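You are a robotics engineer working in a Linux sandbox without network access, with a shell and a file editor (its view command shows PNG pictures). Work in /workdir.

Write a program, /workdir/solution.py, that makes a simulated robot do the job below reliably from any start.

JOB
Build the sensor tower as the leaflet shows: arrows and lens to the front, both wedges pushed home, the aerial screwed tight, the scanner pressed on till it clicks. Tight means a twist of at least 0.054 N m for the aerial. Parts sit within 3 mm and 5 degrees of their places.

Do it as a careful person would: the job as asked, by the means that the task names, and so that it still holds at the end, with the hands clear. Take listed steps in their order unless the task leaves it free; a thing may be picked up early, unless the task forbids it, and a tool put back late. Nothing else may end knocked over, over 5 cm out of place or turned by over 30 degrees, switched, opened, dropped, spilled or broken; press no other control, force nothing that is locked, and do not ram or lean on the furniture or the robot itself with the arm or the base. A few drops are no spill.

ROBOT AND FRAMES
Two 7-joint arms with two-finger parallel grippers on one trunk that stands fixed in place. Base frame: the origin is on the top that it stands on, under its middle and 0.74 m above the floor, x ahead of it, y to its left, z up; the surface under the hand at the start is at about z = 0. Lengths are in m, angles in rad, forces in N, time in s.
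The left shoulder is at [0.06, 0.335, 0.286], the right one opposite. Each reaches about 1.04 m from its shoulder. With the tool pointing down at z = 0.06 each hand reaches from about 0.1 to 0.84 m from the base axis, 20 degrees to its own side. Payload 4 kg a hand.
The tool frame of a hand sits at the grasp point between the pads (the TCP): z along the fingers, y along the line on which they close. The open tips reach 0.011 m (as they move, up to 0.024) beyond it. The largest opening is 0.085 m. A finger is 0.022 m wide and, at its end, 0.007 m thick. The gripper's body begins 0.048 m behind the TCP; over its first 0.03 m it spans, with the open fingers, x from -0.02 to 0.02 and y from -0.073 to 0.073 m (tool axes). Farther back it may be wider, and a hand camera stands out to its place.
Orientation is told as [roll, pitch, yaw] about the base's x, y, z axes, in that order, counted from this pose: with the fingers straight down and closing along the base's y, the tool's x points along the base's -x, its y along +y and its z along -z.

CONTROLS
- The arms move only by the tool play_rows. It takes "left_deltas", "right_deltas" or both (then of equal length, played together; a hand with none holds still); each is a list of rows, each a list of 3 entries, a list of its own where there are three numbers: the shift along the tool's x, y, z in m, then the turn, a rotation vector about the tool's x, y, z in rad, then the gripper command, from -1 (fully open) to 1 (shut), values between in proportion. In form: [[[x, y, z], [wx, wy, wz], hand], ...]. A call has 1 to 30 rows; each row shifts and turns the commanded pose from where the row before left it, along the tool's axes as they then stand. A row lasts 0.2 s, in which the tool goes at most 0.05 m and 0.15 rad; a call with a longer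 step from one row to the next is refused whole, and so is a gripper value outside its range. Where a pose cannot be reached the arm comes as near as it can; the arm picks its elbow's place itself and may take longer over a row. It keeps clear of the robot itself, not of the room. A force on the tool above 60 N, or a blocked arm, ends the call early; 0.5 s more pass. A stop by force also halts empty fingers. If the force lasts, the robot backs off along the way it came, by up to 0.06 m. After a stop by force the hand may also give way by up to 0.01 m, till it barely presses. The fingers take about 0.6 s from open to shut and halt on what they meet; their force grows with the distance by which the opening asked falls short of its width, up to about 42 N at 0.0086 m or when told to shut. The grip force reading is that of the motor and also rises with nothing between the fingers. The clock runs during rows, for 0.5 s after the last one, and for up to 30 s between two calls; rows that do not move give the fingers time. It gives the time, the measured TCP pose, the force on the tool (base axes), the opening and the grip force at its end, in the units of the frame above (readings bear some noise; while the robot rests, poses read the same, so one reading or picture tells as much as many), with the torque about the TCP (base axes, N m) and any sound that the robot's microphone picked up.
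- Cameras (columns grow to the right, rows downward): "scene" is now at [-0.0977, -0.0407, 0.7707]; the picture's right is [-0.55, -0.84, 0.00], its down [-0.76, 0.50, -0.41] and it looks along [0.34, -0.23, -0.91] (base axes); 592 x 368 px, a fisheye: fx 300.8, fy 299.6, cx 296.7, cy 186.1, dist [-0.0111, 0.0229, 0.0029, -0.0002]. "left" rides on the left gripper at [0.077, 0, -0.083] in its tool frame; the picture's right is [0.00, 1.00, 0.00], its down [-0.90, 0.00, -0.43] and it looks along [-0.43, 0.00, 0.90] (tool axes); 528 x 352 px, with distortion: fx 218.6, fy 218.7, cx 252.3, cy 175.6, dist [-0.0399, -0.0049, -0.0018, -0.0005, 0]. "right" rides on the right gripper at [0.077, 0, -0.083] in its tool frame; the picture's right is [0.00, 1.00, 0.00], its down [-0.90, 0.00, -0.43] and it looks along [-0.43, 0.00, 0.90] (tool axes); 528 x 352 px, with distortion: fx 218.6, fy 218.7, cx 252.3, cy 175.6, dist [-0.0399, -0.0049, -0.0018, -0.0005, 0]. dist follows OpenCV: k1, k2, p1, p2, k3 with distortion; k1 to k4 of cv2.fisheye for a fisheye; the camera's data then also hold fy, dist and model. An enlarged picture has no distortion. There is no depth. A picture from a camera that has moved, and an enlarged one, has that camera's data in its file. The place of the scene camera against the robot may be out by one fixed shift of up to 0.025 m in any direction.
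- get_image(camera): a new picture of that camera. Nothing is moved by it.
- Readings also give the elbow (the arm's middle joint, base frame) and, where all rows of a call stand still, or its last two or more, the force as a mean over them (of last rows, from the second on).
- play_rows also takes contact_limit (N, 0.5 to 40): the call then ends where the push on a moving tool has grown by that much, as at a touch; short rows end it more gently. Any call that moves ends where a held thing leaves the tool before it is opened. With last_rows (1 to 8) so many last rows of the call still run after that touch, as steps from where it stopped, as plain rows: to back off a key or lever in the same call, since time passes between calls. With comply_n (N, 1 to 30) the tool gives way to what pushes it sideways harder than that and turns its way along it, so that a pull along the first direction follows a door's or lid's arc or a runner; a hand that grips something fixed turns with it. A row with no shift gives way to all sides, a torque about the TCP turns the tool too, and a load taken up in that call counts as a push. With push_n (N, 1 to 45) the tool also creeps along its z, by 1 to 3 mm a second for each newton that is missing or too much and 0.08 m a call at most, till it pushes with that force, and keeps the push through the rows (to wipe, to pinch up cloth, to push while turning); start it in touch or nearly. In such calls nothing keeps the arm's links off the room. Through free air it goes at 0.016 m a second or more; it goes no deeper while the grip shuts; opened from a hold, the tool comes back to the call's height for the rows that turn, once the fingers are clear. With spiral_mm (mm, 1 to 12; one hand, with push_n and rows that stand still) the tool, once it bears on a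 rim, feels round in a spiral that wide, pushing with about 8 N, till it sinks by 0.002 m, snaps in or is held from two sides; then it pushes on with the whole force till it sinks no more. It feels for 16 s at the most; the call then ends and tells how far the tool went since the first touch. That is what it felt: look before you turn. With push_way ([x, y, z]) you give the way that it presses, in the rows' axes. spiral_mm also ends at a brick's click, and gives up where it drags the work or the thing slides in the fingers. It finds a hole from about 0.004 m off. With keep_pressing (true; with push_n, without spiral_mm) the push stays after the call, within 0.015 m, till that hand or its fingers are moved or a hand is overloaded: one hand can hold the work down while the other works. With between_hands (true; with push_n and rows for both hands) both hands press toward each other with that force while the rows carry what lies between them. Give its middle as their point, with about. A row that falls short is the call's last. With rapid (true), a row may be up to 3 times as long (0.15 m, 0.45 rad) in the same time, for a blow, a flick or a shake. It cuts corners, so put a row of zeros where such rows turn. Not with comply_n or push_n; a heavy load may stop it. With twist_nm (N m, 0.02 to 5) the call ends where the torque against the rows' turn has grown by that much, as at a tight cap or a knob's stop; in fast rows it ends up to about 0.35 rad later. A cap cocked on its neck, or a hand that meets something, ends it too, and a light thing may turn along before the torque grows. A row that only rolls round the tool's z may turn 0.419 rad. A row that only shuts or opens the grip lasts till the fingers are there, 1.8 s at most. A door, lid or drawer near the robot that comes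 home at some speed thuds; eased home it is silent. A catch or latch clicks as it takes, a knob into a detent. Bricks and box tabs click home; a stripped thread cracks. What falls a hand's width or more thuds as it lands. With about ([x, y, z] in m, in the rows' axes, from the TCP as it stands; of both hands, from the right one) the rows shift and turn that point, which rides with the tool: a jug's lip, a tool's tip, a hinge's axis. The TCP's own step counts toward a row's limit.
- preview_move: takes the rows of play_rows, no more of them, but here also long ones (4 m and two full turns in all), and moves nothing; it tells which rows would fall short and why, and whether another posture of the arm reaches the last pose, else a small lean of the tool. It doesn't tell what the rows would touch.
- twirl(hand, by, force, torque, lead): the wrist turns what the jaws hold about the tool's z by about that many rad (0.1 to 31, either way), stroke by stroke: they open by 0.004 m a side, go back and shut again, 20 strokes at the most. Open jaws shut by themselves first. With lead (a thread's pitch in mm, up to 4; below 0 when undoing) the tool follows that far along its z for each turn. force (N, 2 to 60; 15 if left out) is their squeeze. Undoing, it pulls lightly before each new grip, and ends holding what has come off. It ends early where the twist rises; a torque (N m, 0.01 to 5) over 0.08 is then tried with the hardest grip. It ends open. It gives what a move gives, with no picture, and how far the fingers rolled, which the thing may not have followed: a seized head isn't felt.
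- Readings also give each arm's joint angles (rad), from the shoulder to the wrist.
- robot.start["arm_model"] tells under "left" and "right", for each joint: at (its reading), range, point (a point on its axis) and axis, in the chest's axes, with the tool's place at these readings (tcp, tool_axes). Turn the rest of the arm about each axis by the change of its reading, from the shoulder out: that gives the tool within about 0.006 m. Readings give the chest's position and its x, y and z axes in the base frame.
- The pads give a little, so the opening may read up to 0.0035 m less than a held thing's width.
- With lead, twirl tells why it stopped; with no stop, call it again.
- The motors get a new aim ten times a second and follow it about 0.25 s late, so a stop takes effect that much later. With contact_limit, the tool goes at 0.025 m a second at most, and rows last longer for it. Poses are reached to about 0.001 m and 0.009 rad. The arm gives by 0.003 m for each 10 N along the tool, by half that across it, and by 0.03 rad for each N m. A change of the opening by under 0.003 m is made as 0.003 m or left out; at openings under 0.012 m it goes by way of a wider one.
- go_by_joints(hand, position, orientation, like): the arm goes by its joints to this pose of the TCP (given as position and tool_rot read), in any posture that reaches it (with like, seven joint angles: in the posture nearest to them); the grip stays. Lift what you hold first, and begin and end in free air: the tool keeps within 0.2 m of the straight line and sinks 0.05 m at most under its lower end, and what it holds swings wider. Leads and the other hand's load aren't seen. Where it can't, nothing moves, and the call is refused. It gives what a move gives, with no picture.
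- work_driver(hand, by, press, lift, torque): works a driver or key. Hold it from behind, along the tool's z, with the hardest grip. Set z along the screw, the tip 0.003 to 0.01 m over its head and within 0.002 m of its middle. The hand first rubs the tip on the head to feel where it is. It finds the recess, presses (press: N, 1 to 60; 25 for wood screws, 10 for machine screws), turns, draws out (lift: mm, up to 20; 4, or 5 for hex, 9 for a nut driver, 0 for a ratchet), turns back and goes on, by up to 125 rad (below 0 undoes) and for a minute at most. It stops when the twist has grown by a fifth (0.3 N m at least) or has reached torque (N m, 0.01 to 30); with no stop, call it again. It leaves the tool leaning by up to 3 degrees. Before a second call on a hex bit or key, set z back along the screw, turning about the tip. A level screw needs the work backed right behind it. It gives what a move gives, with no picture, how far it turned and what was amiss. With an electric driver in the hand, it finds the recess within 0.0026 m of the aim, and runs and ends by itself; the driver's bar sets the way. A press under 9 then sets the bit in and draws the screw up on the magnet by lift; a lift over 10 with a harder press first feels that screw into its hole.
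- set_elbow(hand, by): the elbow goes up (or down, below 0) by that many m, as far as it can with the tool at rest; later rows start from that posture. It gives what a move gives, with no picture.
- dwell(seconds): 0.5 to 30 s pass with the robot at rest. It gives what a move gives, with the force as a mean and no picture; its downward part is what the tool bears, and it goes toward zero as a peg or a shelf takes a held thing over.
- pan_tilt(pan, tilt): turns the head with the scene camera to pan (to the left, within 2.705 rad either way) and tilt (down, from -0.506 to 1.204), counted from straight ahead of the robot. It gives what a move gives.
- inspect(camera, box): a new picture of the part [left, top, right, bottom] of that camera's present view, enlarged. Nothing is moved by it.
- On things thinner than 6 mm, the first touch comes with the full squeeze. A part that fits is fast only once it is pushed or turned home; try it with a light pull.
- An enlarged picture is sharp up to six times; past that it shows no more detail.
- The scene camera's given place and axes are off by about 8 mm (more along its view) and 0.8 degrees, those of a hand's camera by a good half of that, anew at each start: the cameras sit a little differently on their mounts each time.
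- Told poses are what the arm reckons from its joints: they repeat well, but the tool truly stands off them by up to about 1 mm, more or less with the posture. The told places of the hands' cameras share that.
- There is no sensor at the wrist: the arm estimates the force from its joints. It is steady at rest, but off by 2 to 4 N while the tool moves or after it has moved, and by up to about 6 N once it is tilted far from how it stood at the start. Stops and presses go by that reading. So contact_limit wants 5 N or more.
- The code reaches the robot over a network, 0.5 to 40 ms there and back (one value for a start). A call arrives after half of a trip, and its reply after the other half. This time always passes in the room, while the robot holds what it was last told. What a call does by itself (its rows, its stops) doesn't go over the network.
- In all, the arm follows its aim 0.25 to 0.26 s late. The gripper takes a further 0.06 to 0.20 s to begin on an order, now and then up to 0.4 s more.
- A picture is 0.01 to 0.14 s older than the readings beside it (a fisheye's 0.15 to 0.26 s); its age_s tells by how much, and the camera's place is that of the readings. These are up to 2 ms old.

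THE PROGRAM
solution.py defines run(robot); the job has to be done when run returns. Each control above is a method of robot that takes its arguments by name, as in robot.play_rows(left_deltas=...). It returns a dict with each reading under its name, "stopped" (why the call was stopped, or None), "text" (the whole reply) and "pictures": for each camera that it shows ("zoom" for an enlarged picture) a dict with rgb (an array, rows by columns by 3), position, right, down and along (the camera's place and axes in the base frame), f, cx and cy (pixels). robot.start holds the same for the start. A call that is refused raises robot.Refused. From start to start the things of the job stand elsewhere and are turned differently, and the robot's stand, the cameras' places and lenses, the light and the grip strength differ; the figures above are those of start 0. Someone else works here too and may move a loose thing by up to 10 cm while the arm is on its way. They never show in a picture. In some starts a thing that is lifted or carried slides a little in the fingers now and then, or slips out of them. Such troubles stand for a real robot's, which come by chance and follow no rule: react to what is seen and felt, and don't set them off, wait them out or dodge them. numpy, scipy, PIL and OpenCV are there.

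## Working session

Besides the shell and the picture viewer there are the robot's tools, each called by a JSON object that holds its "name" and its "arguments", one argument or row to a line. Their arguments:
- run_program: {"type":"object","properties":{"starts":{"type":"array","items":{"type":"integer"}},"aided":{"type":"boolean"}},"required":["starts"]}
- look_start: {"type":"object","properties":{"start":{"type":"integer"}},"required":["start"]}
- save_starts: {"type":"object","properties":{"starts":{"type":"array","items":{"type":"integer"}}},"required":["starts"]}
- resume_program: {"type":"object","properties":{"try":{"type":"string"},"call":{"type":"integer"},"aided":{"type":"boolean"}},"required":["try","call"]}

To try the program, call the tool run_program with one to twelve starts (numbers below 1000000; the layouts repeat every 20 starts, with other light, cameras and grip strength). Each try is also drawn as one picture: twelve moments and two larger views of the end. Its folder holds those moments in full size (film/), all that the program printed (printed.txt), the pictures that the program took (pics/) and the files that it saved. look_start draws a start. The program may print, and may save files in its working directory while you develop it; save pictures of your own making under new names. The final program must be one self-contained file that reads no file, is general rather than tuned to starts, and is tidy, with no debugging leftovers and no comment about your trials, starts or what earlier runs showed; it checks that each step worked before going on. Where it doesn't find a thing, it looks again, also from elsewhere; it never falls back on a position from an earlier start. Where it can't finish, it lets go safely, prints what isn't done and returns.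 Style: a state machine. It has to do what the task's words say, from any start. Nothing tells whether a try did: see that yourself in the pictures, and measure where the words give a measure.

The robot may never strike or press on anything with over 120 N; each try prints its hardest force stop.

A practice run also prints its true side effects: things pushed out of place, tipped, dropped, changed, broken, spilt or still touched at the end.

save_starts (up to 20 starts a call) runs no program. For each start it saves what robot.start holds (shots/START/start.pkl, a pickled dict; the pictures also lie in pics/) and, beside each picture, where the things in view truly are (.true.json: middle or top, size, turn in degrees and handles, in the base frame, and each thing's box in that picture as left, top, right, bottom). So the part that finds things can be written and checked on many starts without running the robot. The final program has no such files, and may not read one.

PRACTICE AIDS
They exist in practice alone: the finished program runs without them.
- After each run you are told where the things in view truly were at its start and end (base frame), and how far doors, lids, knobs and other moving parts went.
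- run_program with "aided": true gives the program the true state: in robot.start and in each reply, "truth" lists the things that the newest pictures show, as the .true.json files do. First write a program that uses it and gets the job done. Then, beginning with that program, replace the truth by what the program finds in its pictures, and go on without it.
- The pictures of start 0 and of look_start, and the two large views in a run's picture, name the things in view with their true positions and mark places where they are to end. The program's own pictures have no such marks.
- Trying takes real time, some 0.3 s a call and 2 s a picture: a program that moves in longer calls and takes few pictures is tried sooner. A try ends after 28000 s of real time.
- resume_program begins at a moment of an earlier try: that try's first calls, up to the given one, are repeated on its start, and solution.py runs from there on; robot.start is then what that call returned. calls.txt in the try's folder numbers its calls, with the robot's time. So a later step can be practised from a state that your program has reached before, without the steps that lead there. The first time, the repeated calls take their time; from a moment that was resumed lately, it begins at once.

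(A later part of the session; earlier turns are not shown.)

```bash
cd /workdir && cp -r dev bak/dev_1935 && sed -n 1,620p solution.py
```

```text
"""Builds the sensor tower from its kit.

The parts are modelled as prisms and found by fitting their colours and edges to the pictures. Job, at the end of the
file, is the state machine. Each of the leaflet's steps goes through

    choose, approach, grasp, lift, carry, lower, sink (or slide_in), screw_on or press_on, release, pinch, verify,

as far as these apply to the part. A state whose check fails raises Trouble, and that leads to recover: a part that is
still held is withdrawn and tried again; one that isn't is searched for, if need be shoved free or set down to be
gripped anew, and then taken again.
"""
import collections
import copy
import functools
import heapq
import itertools
import math

import cv2
import numpy as np
from scipy import ndimage
from scipy.optimize import least_squares
from scipy.sparse.csgraph import dijkstra
from scipy.spatial.transform import Rotation


# ---------------------------------------------------------------- geometry
# A pose is a 4x4 matrix. Shapes are drawn in mm; everything else is in m.

MM = 0.001
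DEG = math.pi / 180
UP = np.array([0.0, 0.0, 1.0])
HERE = np.eye(4)


def pose(at=(0, 0, 0), turn=(0, 0, 0)):
    """A pose from a place and a rotation vector."""
    return frame(at, cv2.Rodrigues(np.array(turn, float))[0])


def frame(at, axes):
    T = np.eye(4)
    T[:3, :3], T[:3, 3] = axes, at
    return T


def shift(x=0.0, y=0.0, z=0.0):
    return frame((x, y, z), np.eye(3))


def turn(x=0.0, y=0.0, z=0.0):
    return pose(turn=(x, y, z))


def flat(x, y, z, yaw):
    return pose((x, y, z), (0, 0, yaw))


def about(point, by):
    """A turn by a rotation vector about a point."""
    return pose(point, by) @ shift(*-point)


def inv(T):
    return frame(-T[:3, :3].T @ T[:3, 3], T[:3, :3].T)


def apply(T, points):
    return np.asarray(points) @ T[:3, :3].T + T[:3, 3]


def rotvec(T):
    return Rotation.from_matrix(T[:3, :3]).as_rotvec()


def offset(A, B):
    """The shift and the turn from pose A to pose B, in A's axes."""
    D = inv(A) @ B
    return np.r_[D[:3, 3], rotvec(D)]


def moved(T, by):
    """The pose that lies at this offset from T."""
    return T @ pose(by[:3], by[3:])


def apart(A, B):
    """The distance and the angle between two poses."""
    by = offset(A, B)
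    return np.linalg.norm(by[:3]), np.linalg.norm(by[3:])


def line(start, goal, step=0.008):
    """Poses from start to goal, at most a step (and three times as many rad) apart."""
    whole = offset(start, goal)
    count = math.ceil(max(np.linalg.norm(whole[:3]), np.linalg.norm(whole[3:]) / 3, 1e-9) / step)
    return [moved(start, whole * k / count) for k in range(count + 1)]


def yaw_of(T):
    return math.atan2(T[1, 0], T[0, 0])


def levelled(T):
    return flat(*T[:2, 3], 0, yaw_of(T))


def lean_of(T):
    return math.acos(np.clip(T[2, 2], -1, 1))


def wrap(angle):
    return (angle + math.pi) % (2 * math.pi) - math.pi


def unit(v):
    return v / (np.linalg.norm(v, axis=-1, keepdims=True) + 1e-12)


def bare(points):
    """Points as balls of no size."""
    return np.c_[points, np.zeros(len(points))]


def rect(x0, x1, y0, y1, radius=0.0):
    if not radius:
        return [(x0, y0), (x1, y0), (x1, y1), (x0, y1)]
    r = radius
    centres = [(x1 - r, y0 + r), (x1 - r, y1 - r), (x0 + r, y1 - r), (x0 + r, y0 + r)]
    return [(x + r * math.cos(a), y + r * math.sin(a)) for k, (x, y) in enumerate(centres)
            for a in np.linspace(k - 1, k, 5) * math.pi / 2]


def disc(radius, x=0.0, y=0.0, sides=32):
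    return [(x + radius * math.sin(a), y + radius * math.cos(a))
            for a in np.arange(sides) * 2 * math.pi / sides]


def mirrored(half):
    """A whole outline from its half at x > 0."""
    return list(half) + [(-x, y) for x, y in reversed(half) if x]


class Prism:
    """An outline with holes, drawn out along the x, y or z axis; with no depth it is a print.
    With a soft top, the edge round that shows only on the silhouette."""

    AXES = {"z": np.eye(3), "y": np.eye(3)[:, [0, 2, 1]], "x": np.eye(3)[:, [1, 2, 0]]}

    def __init__(self, colour, outline, low, high, axis="z", holes=(), bevel=0.0, soft_top=False):
        self.colour, self.axes, self.bevel, self.soft_top = colour, self.AXES[axis], bevel * MM, soft_top
        self.low, self.high, self.solid = low * MM, high * MM, high > low
        self.rings = []
        for k, ring in enumerate([outline, *holes]):
            anticlockwise = cv2.contourArea(np.float32(ring), True) > 0
            self.rings.append(MM * np.array(ring if anticlockwise == (k == 0) else ring[::-1], float))
        self.starts = np.vstack(self.rings)
        self.ends = np.vstack([np.roll(ring, -1, 0) for ring in self.rings])
        self.box = np.c_[[self.starts.min(0), self.starts.max(0)], [self.low, self.high]]

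    def edges(self):
        """Rows of: start, end, the normals of the two faces, bevel, whether it lies in a smooth face."""
        rows = []
        for ring in self.rings:
            run = unit(np.roll(ring, -1, 0) - ring)
            out = np.c_[run[:, 1], -run[:, 0], np.zeros(len(ring))]
            for i, (a, b) in enumerate(zip(ring, np.roll(ring, -1, 0))):
                if not self.solid:
                    rows.append([*a, self.high, *b, self.high, *UP, *unit(UP + 1e-3 * out[i]), 0, 0])
                    continue
                rows.append([*a, self.high, *b, self.high, *UP, *out[i], self.bevel, self.soft_top])
                rows.append([*a, self.low, *b, self.low, *-UP, *out[i], self.bevel, 0])
                convex = run[i - 1, 0] * run[i, 1] > run[i - 1, 1] * run[i, 0]
                smooth = run[i - 1] @ run[i] > 0.85
                rows.append([*a, self.low, *a, self.high, *out[i - 1], *out[i],
                             self.bevel * (convex and not smooth), smooth])
        rows = np.array(rows, float)
        rows[:, :12] = (rows[:, :12].reshape(-1, 3) @ self.axes.T).reshape(-1, 12)
        return rows

    def skin(self, spacing):
        """Evenly spread rows of a point on the faces and its normal."""
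        def spread(a, b):
            n = max(1, round(np.linalg.norm(b - a) / spacing))
            return np.linspace(a, b, 2 * n + 1)[1::2]

        grid = np.array(list(itertools.product(*(spread(*self.box[:, k]) for k in (0, 1)))))
        caps = [(self.high, UP), (self.low, -UP)][:1 + self.solid]
        rows = [[*p, z, *normal] for p in grid[self.covers(grid)] for z, normal in caps]
        if self.solid:
            run = self.ends - self.starts
            passed = np.cumsum(np.linalg.norm(run, axis=1))
            for s in spread(0.0, passed[-1]):
                k = np.searchsorted(passed, s)
                way = unit(run[k])
                rows += [[*self.ends[k] - way * (passed[k] - s), z, way[1], -way[0], 0]
                         for z in spread(self.low, self.high)]
        return (np.reshape(rows, (-1, 3)) @ self.axes.T).reshape(-1, 6)

    def covers(self, flat_points):
        """Which points of the outline's plane lie in the outline."""
        p, a, b = flat_points[:, None], self.starts, self.ends
        spans = (a[:, 1] > p[..., 1]) != (b[:, 1] > p[..., 1])
        x = a[:, 0] + (p[..., 1] - a[:, 1]) * (b[:, 0] - a[:, 0]) / (b[:, 1] - a[:, 1] + 1e-15)
        return (spans & (p[..., 0] < x)).sum(1) % 2 == 1

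    def distance(self, points, radii):
        """How far these balls are from the prism; below 0 where they reach into it."""
        p = points @ self.axes
        beyond = np.maximum(self.box[0] - p, p - self.box[1])
        gap = np.linalg.norm(np.maximum(beyond, 0), axis=1) - radii
        near = np.flatnonzero(gap < 0.03)
        if len(near):
            run, to = self.ends - self.starts, p[near, None, :2] - self.starts
            along = np.clip((to * run).sum(2) / (run * run).sum(1), 0, 1)
            side = np.linalg.norm(to - along[..., None] * run, axis=2).min(1)
            both = np.c_[np.where(self.covers(p[near, :2]), -side, side), beyond[near, 2]]
            gap[near] = np.linalg.norm(np.maximum(both, 0), axis=1) + np.minimum(both.max(1), 0) - radii[near]
        return gap

    def blocks(self, points, eye):
        """Which lines of sight from the points to the eye pass through this prism."""
        def side(origin, way, q):
            return way[..., 0] * (q[..., 1] - origin[..., 1]) - way[..., 1] * (q[..., 0] - origin[..., 0])

        hit = np.zeros(len(points), bool)
        p = points @ self.axes
        sight = eye @ self.axes - p
        t = (self.box[:, None] - p) / np.where(np.abs(sight) < 1e-9, 1e-9, sight)
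        enter, leave = np.maximum(t.min(0).max(1), 0), np.minimum(t.max(0).min(1), 1)
        near = np.flatnonzero(enter <= leave)
        if len(near):
            u, v = ((p[near, :2] + sight[near, :2] * at[near, None])[:, None] for at in (enter, leave))
            a, b = self.starts, self.ends
            crosses = (side(a, b - a, u) * side(a, b - a, v) < 0) & (side(u, v - u, a) * side(u, v - u, b) < 0)
            hit[near] = crosses.any(1) | self.covers((u + v)[:, 0] / 2)
        return hit


class Shape:
    """A thing made of prisms; the first one gives its main colour."""

    def __init__(self, *prisms):
        self.prisms, self.colour = prisms, prisms[0].colour
        rows = np.vstack([prism.edges() for prism in prisms])
        self.a, self.b, self.n1, self.n2 = (rows[:, k:k + 3] for k in (0, 3, 6, 9))
        self.bevel, self.smooth = rows[:, 12], rows[:, 13] > 0
        self.box = np.array([np.minimum(self.a, self.b).min(0), np.maximum(self.a, self.b).max(0)])
        self.middle, self.radius = self.box.mean(0), np.linalg.norm(np.ptp(self.box, axis=0)) / 2
        self.corners = np.array(list(itertools.product(*self.box.T)))

    def skin(self):
        """Points spread over the faces, their normals and their colours."""
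        rows = [prism.skin(min(self.radius / 7, np.ptp(prism.box, axis=0).max() / (5 if prism.solid else 12)))
                for prism in self.prisms]
        colours = np.concatenate([[prism.colour] * len(r) for prism, r in zip(self.prisms, rows)])
        return *np.hsplit(np.vstack(rows), 2), colours

    def cloud(self):
        """Points that cover the faces densely."""
        return np.vstack([prism.skin(2 * MM)[:, :3] for prism in self.prisms])

    def wire(self):
        """Points on the edges, one in each cell of a 6 mm grid."""
        edge, part = self.along_edges(4 * MM)
        points = np.vstack([self.a, self.a[edge] + (self.b - self.a)[edge] * part[:, None]])
        return points[np.unique(np.round(points / (6 * MM)), axis=0, return_index=True)[1]]

    def distance(self, points, radii):
        return np.min([prism.distance(points, radii) for prism in self.prisms if prism.solid], axis=0)

    def blocks(self, points, eye):
        return np.any([prism.blocks(points, eye) for prism in self.prisms], axis=0)

    def along_edges(self, spacing):
        """Evenly spread places on the edges, as edge numbers and fractions."""
        counts = np.maximum(1, np.round(np.linalg.norm(self.b - self.a, axis=1) / spacing)).astype(int)
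        edge = np.repeat(np.arange(len(counts)), counts)
        return edge, (np.arange(len(edge)) - (np.cumsum(counts) - counts)[edge] + 0.5) / counts[edge]

    def outline(self, spacing, eye):
        """Points on the edges that show from the eye, the edges' directions, the ways out of the thing,
        and which points lie on the silhouette."""
        edge, part = self.along_edges(spacing)
        run = self.b[edge] - self.a[edge]
        length = np.linalg.norm(run, axis=1)
        point, run = self.a[edge] + run * part[:, None], unit(run)
        n1, n2, sight = self.n1[edge], self.n2[edge], unit(eye - point)
        face1, face2 = (n1 * sight).sum(1) > 0, (n2 * sight).sum(1) > 0
        rim = face1 != face2
        mid, across = unit(n1 + n2), unit(np.cross(run, sight))
        across *= np.where((across * np.where(rim[:, None], mid, n2 - n1)).sum(1) < 0, -1, 1)[:, None]
        inset = mid / (mid * n1).sum(1, keepdims=True)
        rounded = point + self.bevel[edge, None] * (np.where(rim[:, None], across, mid) - inset)
        sparse = np.diff(np.floor(np.cumsum(np.minimum(length / spacing, 1))), prepend=0) > 0
        shows = np.where(self.smooth[edge], rim, face1 | face2) & sparse
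        shows[shows] = ~self.blocks((point + 0.25 * MM * (mid + sight))[shows], eye)
        return rounded[shows], run[shows], across[shows], rim[shows]


def block(x0, x1, y0, y1, z0, z1, colour="grey"):
    return Prism(colour, rect(x0, x1, y0, y1), z0, z1)


# ---------------------------------------------------------------- the kit
# Each shape has its foot at z = 0 and its front towards -y.

BASE = Shape(
    Prism("blue", rect(-95, 95, -85, 85, 10), 4, 16.6, bevel=0.3,
          holes=[rect(x - 6.9, x + 6.9, y - 12.75, y + 12.75) for x in (-45, 45) for y in (-21.1, 21.1)]),
    Prism("black", rect(-25.6, 25.6, -18.6, 18.6), 16.6, 21.7, holes=[rect(-22.6, 22.6, -15.6, 15.6)]),
    Prism("cream", mirrored([(0, -82), (9, -70), (3.2, -70), (3.2, -60)]), 16.65, 16.65))
GYRO = Shape(
    Prism("red", rect(-22, 22, -15, 15), 0, 22, bevel=1.0),
    Prism("white", mirrored([(0, -11), (9, 2), (3.1, 2), (3.1, 11.3)]), 22.05, 22.05))
WALL = Shape(Prism("blue", mirrored(
    [(9.1, 12), (9.1, 1.5), (10.6, 0), (31.4, 0), (32.9, 1.5), (32.9, 12), (64, 12), (64, 82), (53.1, 82),
     (51.9, 80.8), (51.9, 46.5), (38.1, 46.5), (38.1, 80.8), (36.9, 82), (17.9, 82), (17.9, 114.7),
     (15.9, 116.7)]), -6.3, 6.3, "y", holes=[rect(-7, 7, 93.8, 104.5)], bevel=0.3))
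PANEL_HALF = [(36.9, 0), (38.1, 1.2), (38.1, 35.5), (51.9, 35.5), (51.9, 1.2), (53.1, 0), (64, 0), (64, 69.9)]
REAR = Shape(Prism("blue", mirrored(PANEL_HALF), -6.3, 6.3, "y", holes=[rect(-22, 22, 40, 56.2, 3)], bevel=0.3))
FRONT = Shape(Prism("blue", mirrored(PANEL_HALF + [(14.8, 69.9), (13.6, 68.7), (13.6, 39.7)]), -6.3, 6.3, "y",
                    bevel=0.3))
CAMERA = Shape(
    Prism("grey", mirrored([(19.8, -13), (19.8, -0.7), (13.1, -0.7), (13.1, 13.05), (19.8, 13.05), (19.8, 18)]),
          0, 28.6, bevel=0.8),
    Prism("black", disc(8, 0, 11.5, 24), -18, -13, "y", bevel=0.8))
ROOF = Shape(
    Prism("blue", rect(-80, 80, -62, 62, 8), 0, 12.6, bevel=0.3,
          holes=[rect(x - 6.95, x + 6.95, -18.65, 18.65) for x in (-45, 45)]),
    Prism("black", disc(15.15), 12.6, 24, bevel=1.2),
    Prism("brass", disc(5.85, 56, 46, 6), 12.6, 16),
    Prism("brass", disc(3, 56, 46, 16), 16, 24.6, bevel=1.0))
WEDGE = Shape(Prism("yellow", [(18, 0), (18, 26), (4.1, 26), (4.1, 9.8), (-8.9, 9.8), (-18, 6), (-18, 1.5), (-16, 0)],
                    -6.3, 6.3, "y", bevel=0.8))
AERIAL = Shape(
    *(Prism("black", disc(radius, sides=24), low, high, soft_top=True)
      for radius, low, high in ((5.7, 13, 28), (5.25, 26, 43.5), (3.9, 41, 64), (3.55, 62, 84), (2.1, 82, 85.5))),
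    Prism("brass", disc(6.7, sides=24), 0, 13, bevel=0.5, soft_top=True))
SCANNER = Shape(
    Prism("black", disc(27), 0, 22.2, holes=[disc(15.4)]),
    Prism("black", disc(24.3), 22.2, 46.5, bevel=3.0),
    Prism("orange", disc(24.6), 24.1, 27.2))
HOLDER = Shape(
    block(-90, 90, -100, 100, 0, 12, "wood"),
    *(block(-51, 21, y + side - 4, y + side + 4, 12, 34, "wood") for y in (-75, -25, 25, 75) for side in (-11, 11)))
LEAFLET = Shape(Prism("white", [(-96.5, 0), (96.5, 0), (96.5, 3), (45, 265), (42, 265)], -210, 210, "x"))
TABLE = Shape(Prism("table", rect(-400, 400, -600, 600), 0, 0))
MARKS = {BASE: Shape(BASE.prisms[2]), GYRO: Shape(GYRO.prisms[1]), CAMERA: Shape(CAMERA.prisms[1]),
         ROOF: Shape(*ROOF.prisms[2:])}  # what tells a thing's way round


# The gripper, in the tool frame. The balls (x, y, z, radius) go round its body, its cameras and the wrist.
FULL_GAP = 0.085
PALM = Shape(block(-21, 21, -32, 32, -78, -56))
DOWN = frame((0, 0, 0), np.diag([-1.0, 1.0, -1.0]))
HAND_BALLS = MM * np.array(
    [(0, y, -68, 21) for y in (-20, 0, 20)] + [(0, 0, z, 41) for z in (-112, -135)]
    + [(0, 0, z, 46) for z in range(-160, -300, -27)] + [(82, y, -98, 23) for y in (-8, 8)]
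    + [(50, 0, -105, 20), (-42, 0, -100, 23)] + [(62, y, -154, 24) for y in (-28, 0, 28)], float)


def protrusion(gap):
    """How far the fingertips reach beyond the TCP at this opening."""
    return math.sqrt(0.05715 ** 2 - (gap / 2 - 0.0055) ** 2) - 0.0325


@functools.lru_cache(None)
def fingers(gap_mm):
    """Both fingers at this opening."""
    y, tip, shut = gap_mm / 2, protrusion(gap_mm * MM) / MM, 1 - gap_mm * MM / FULL_GAP
    knuckle = [(y + 2, tip - 37.5), (y + 14, tip - 37.5), (y + 31, tip - 47), (69 - 8 * shut, 26 * shut - 86),
               (64 - 6 * shut, 22 * shut - 94), (8, -90), (8, -72)]
    outlines = [(rect(y, y + 7, tip - 37.5, tip), 11), (rect(y + 7, y + 13, tip - 37.5, tip - 6.5), 7.5),
                (knuckle, 18), (knuckle, 6)]
    return Shape(*(Prism("black", [(side * a, b) for a, b in outline], -half, half, "x")
                   for outline, half in outlines for side in (-1, 1)))


class Grip:
    """A way to hold a part: the middle of the pads' touch, the width between them, how far the fingertips
    go beyond that middle (all in mm), and the tool's axes."""

    def __init__(self, at, width, depth, axes, cost):
        self.touch, self.width, self.cost = np.array(at) * MM, width * MM, cost
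        self.T = shift(*self.touch) @ axes @ shift(z=depth * MM - protrusion(self.width))


def from_above(at, width, depth, yaws=(0, 180), leans=(0, 12, -12, 24, -24, 36, -36), cost=0.0):
    return [Grip(at, width, depth, turn(z=yaw * DEG) @ turn(y=lean * DEG) @ DOWN, cost)
            for yaw in yaws for lean in leans]


def resting(shape, up):
    """The pose of a shape that lies on z = 0 with its middle over the origin and this side of it up."""
    R = frame((0, 0, 0), Rotation.align_vectors([UP], [up])[0].as_matrix())
    return shift(*-apply(R, shape.middle)[:2], -apply(R, shape.a)[:, 2].min()) @ R


def steep(tool):
    """Whether a hand at this pose leans too far to work over the table."""
    return tool[2, 2] > -math.cos(62 * DEG)


ROUND = range(0, 360, 15)
SIDES = [(0, 1, 0), (0, -1, 0), (1, 0, 0), (-1, 0, 0)]


class Kind:
    """What is the same for all parts of one kind.

    grips: those it can be built in with; clamps: the places, widths and axes of further ones, to turn it over;
    entries: the distances (mm) from its seat at which it meets what takes it; way: its way in;
    stop: the distance (mm) from its seat at which it is still to be made fast;
    turns: the yaws at which it looks the same; sides: those that may be up when it is laid down."""

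    def __init__(self, shape, grips, clamps, entries, way=(0, 0, -1), stop=0, turns=(0,), sides=SIDES):
        self.shape, self.grips, self.clamps, self.stop = shape, grips, clamps, stop * MM
        self.entries, self.way = np.array(entries) * MM, np.array(way, float)
        self.turns, self.round = [turn(z=yaw * DEG) for yaw in turns], len(turns) > 2
        self.rests = [resting(shape, up) for up in [UP, *sides]]
        self.lies = self.rests + [resting(shape, up) for up in [*SIDES, -UP]]

    def deepest(self, at, width, axes):
        """The deepest grip with these axes that keeps the hand off the part and the table, if it has enough hold."""
        hand = np.vstack([HAND_BALLS, bare(fingers(round(width) + 6).wire)])
        for depth in range(10, -14, -1):
            grip = Grip(at, width, depth, axes, 0.3)
            if (all(steep(T @ grip.T) or apply(T @ grip.T, fingers(round(width)).wire)[:, 2].min() > 1.5 * MM
                    for T in self.lies)
                    and self.shape.distance(apply(grip.T, hand[:, :3]), hand[:, 3]).min() > 1.5 * MM):
                pad = MM * np.mgrid[-10:11:2, 0:1, -35:0:2].reshape(3, -1).T + (0, 0, protrusion(grip.width))
                gaps = [self.shape.distance(apply(grip.T, pad + (0, y, 0)), np.zeros(len(pad)))
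                        for y in (-grip.width / 2, grip.width / 2)]
                area = 4 * np.sum(np.max(gaps, axis=0) < 0.8 * MM)
                grip.cost += 50 / (area + 1)
                return grip if area > 45 and np.min(gaps) > -0.5 * MM else None
        return None

    def all_grips(self):
        """The grips to build it in with, and those on its clamps from every side."""
        onto = {"x": turn(z=90 * DEG), "y": HERE, "z": turn(x=90 * DEG)}
        found = []
        for (at, width, axis), lean, flip in itertools.product(self.clamps, ROUND, (0, 180)):
            axes = onto[axis] @ turn(y=lean * DEG) @ turn(z=flip * DEG) @ DOWN
            grips = filter(None, (self.deepest(at + aside * axes[:3, 0], width, axes) for aside in (0, 5, -5)))
            found += sorted(grips, key=lambda grip: grip.cost + 10 * np.linalg.norm(grip.touch - MM * np.array(at)))[:1]
        return self.grips + found


PANEL_CLAMPS = [((x, 0, 53), 12.6, "y") for x in (-48, 48)] + [((x, 0, 35), 70, "z") for x in (-57, -25, 25, 57)]
KINDS = {
    "gyro": Kind(
        GYRO, from_above((0, 0, 16), 30, 6.5) + from_above((0, 0, 16), 44, 6.5, (90, 270)),
        [((0, 0, 11), width, axis) for width, axis in zip((44, 30, 22), "xyz")], [5.1]),
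    "wall": Kind(
        WALL, from_above((0, 0, 107), 12.6, 14),
        [((0, 0, 93), 35.8, "x")] + [((x, 0, 47), 70, "z") for x in (-58, 58)]
        + [((x, 0, 30), 12.6, "y") for x in (-50, 50)], [12], turns=(0, 180)),
    "rear panel": Kind(
        REAR, from_above((0, 0, 60), 12.6, 18), PANEL_CLAMPS + [((0, 0, 35), 70, "z")], [70, 34.5], turns=(0, 180)),
    "front panel": Kind(
        FRONT, from_above((0, 0, 33), 12.6, 7.5, leans=[0])
        + from_above((22, 0, 58), 12.6, 11, cost=0.7) + from_above((-22, 0, 58), 12.6, 11, cost=0.7),
        PANEL_CLAMPS, [70, 34.5], turns=(0, 180)),
    "camera": Kind(
        CAMERA, from_above((0, 2.5, 25), 31, 4),
        [((0, -3, 14.3), 39.6, "x"), ((0, 0, 11.5), 36, "y"), ((0, 2, 14.3), 28.6, "z")], [30], sides=SIDES[1:]),
    "roof": Kind(
        ROOF, from_above((0, 0, 19), 30.3, 5, ROUND, [0]), [((0, 0, 6.3), 76.1, "x")], [35], sides=SIDES[:2]),
    "wedge": Kind(
        WEDGE, from_above((16.5, 0, 16), 12.6, 9),
        [((10, 0, 11), 12.6, "y"), ((11, 0, 13), 26, "z"), ((11, 0, 22), 13.9, "x")],
        [22.1], way=(-1, 0, 0), stop=15, sides=SIDES[:2] + SIDES[3:]),
    "aerial": Kind(
        AERIAL, from_above((0, 0, 32), 11.6, 7, [0], [0]), [((0, 0, 19), 11.6, "y")],
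        [8.6, 4], stop=4, turns=ROUND, sides=[(1, 0, 0.04)]),
    "scanner": Kind(
        SCANNER, from_above((0, 0, 37), 48.6, 8), [((0, 0, 15), 54, "y")],
        [11.5], stop=2, turns=ROUND, sides=[(1, 0, 0), (0, 0, -1)]),
}

PINCHES = from_above((4.7, 0, 17.5), 26.5, 5.5, (90, 270), (0, 15, -15))  # on a wedge's head and the tab before it

# The leaflet's steps in their order: name, kind, place on the base, what takes it, place on the holder.
WALLS = ["left wall", "right wall"]
STEPS = [
    ("gyro module", "gyro", shift(z=0.0166), ["base"], None),
    ("left wall", "wall", flat(-0.045, 0, 0.0046, 90 * DEG), ["base"], shift(-0.015, 0.075, 0.012)),
    ("right wall", "wall", flat(0.045, 0, 0.0046, 90 * DEG), ["base"], shift(-0.015, 0.025, 0.012)),
    ("rear panel", "rear panel", shift(0, 0.045, 0.0166), WALLS, shift(-0.015, -0.025, 0.012)),
    ("front panel", "front panel", shift(0, -0.045, 0.0166), WALLS, shift(-0.015, -0.075, 0.012)),
    ("camera", "camera", shift(0, -0.0512, 0.0564), ["front panel"], None),
    ("roof", "roof", shift(z=0.0866), WALLS, None),
    ("left wedge", "wedge", flat(-0.0472, 0, 0.0992, 180 * DEG), ["left wall"], None),
    ("right wedge", "wedge", flat(0.0472, 0, 0.0992, 0), ["right wall"], None),
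    ("aerial", "aerial", shift(0.056, 0.046, 0.1026), ["roof"], shift(0.077, 0.05, 0.012)),
    ("scanner", "scanner", shift(z=0.0992), ["roof"], None),
]


# ---------------------------------------------------------------- vision
# "Items" are lists of (shape, pose). "Hiders" are items that may stand in the way of the view.

# Ranges of log(red/green), log(green/blue) and log(brightness), counted from those of the table top.
COLOURS = {
    "blue": ((-9, 0.1), (-9, -0.36), (-9, 9)),
    "red": ((0.14, 9), (-0.45, 0.08), (-9, 9)),
    "yellow": ((-0.2, 0.36), (0.4, 9), (-9, 9)),
    "cream": ((-0.15, 0.3), (-0.05, 9), (-0.9, 9)),
    "brass": ((0.05, 0.7), (0.22, 9), (-9, 9)),
    "orange": ((0.2, 9), (0.0, 9), (-9, 9)),
    "wood": ((0.09, 0.5), (0.08, 0.55), (-9, 9)),
    "black": ((-0.25, 0.2), (-0.42, 0.2), (-9, -0.65)),
    "white": ((-0.15, 0.12), (-0.3, 0.1), (-0.5, 9)),
    "grey": ((-0.12, 0.06), (-0.25, -0.035), (-0.7, 9)),
}
Fit = collections.namedtuple("Fit", "T weight support")


def placed(items, T):
    return [(shape, T @ P) for shape, P in items]


def hidden(points, eye, hiders):
    """Which points a hider keeps from the eye."""
    hit = np.zeros(len(points), bool)
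    sight = points - eye
    for shape, T in hiders:
        to = apply(T, shape.middle) - eye
        along = np.clip(sight @ to / (sight * sight).sum(1), 0, 1)
        near = ~hit & (np.linalg.norm(sight * along[:, None] - to, axis=1) < shape.radius)
        if near.any():
            back = inv(T)
            hit[near] = shape.blocks(apply(back, points[near]), apply(back, eye))
    return hit


class View:
    """An undistorted picture, the pose of its camera, and the robot's parts that may be in it."""

    def __init__(self, picture, mount=HERE):
        self.rgb = np.float32(picture["rgb"])
        axes = np.array([picture["right"], picture["down"], picture["along"]], float).T
        self.told = frame(picture["position"], Rotation.from_matrix(axes).as_matrix())
        self.f, self.centre = picture["f"], np.array([picture["cx"], picture["cy"]])
        self.size = np.array(self.rgb.shape[1::-1])
        self.T = self.told @ mount
        self.eye = self.T[:3, 3]
        self.maps, self.robot = {}, []

    def local(self, points):
        return (points - self.eye) @ self.T[:3, :3]

    def project(self, points):
        local = self.local(points)
        return self.centre + self.f * local[..., :2] / np.maximum(local[..., 2:], 1e-3)

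    def shows(self, points):
        uv = self.project(points)
        return np.all((uv > 3) & (uv < self.size - 4), axis=-1)

    def cast(self, uv, height):
        """The points at this height that these pixels show."""
        rays = np.c_[(uv - self.centre) / self.f, np.ones(len(uv))] @ self.T[:3, :3].T
        return self.eye + rays * (height - self.eye[2]) / np.minimum(rays[:, 2:], -1e-3)

    def scale(self, point):
        """The size of a pixel at this point."""
        return np.linalg.norm(point - self.eye) / self.f

    def tones(self):
        """Two hues and the brightness, counted from those of the table top nearby."""
        log = np.log(cv2.GaussianBlur(self.rgb, (0, 0), 1.0) + 4)
        tones = np.dstack([log[..., 0] - log[..., 1], log[..., 1] - log[..., 2], log.mean(2)])
        usual = np.float32([0.08, 0.15, 4.9])
        pale = tones[np.all(np.abs(tones - usual) < (0.2, 0.2, 0.7), axis=2)]
        pale = np.vstack([pale, np.tile(usual, (500, 1))])
        tones -= np.median(pale[pale[:, 2] >= np.median(pale[:, 2])], axis=0)
        small = tones[::8, ::8]
        bare = np.float32(np.all(np.abs(small) < (0.08, 0.07, 0.9), axis=2))
        total = cv2.GaussianBlur(np.dstack([small * bare[..., None], bare]), (0, 0), 7)
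        return tones - cv2.resize(total[..., :3] / (total[..., 3:] + 0.02), tuple(self.size))

    def colour(self, name):
        """A map from -1 to 1 of where this colour is."""
        if name not in self.maps:
            low, high = np.float32(COLOURS[name]).T
            soft = np.float32([0.04, 0.02 if name == "grey" else 0.05, 0.15])
            self.maps[name] = np.clip((np.minimum(self.tones - low, high - self.tones) / soft).min(2), -1, 1)
        return self.maps[name]

    def covered(self, items, colours=COLOURS):
        """A mask of the pixels taken up by the robot and by what has these colours in the items."""
        mask = np.zeros(self.rgb.shape[:2], np.uint8)
        prisms = [(prism, T) for shape, T in items for prism in shape.prisms if prism.colour in colours]
        for prism, T in prisms + [(prism, T) for shape, T in self.robot for prism in shape.prisms]:
            ends = [np.c_[prism.rings[0], np.full(len(prism.rings[0]), z)] for z in (prism.low, prism.high)]
            points = apply(T, np.vstack(ends) @ prism.axes.T)
            if self.local(points)[:, 2].min() > 0.005:
                cv2.fillConvexPoly(mask, cv2.convexHull(np.int32(self.project(points))), 1)
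        return cv2.dilate(mask, np.ones((5, 5), np.uint8)) > 0

    def news(self, colour, known):
        """A map from -1 to 1 of how much each pixel speaks for a thing of this colour besides the known ones."""
        seen = self.colour(colour)
        seen = np.where(self.covered(known), np.maximum(seen, -0.5), seen)
        return np.float32(np.where(self.covered(known, (colour, "grey", "white")), np.minimum(seen, 0.1), seen))

    def edges(self, items, hiders=(), spacing=6):
        """Points on the edges that show, the ways out of the things there, and which are on a silhouette."""
        found, hiders = [], [*hiders, *self.robot]
        for k, (shape, T) in enumerate(items):
            eye = apply(inv(T), self.eye)
            point, run, out, rim = shape.outline(spacing * self.scale(apply(T, shape.middle)), eye)
```

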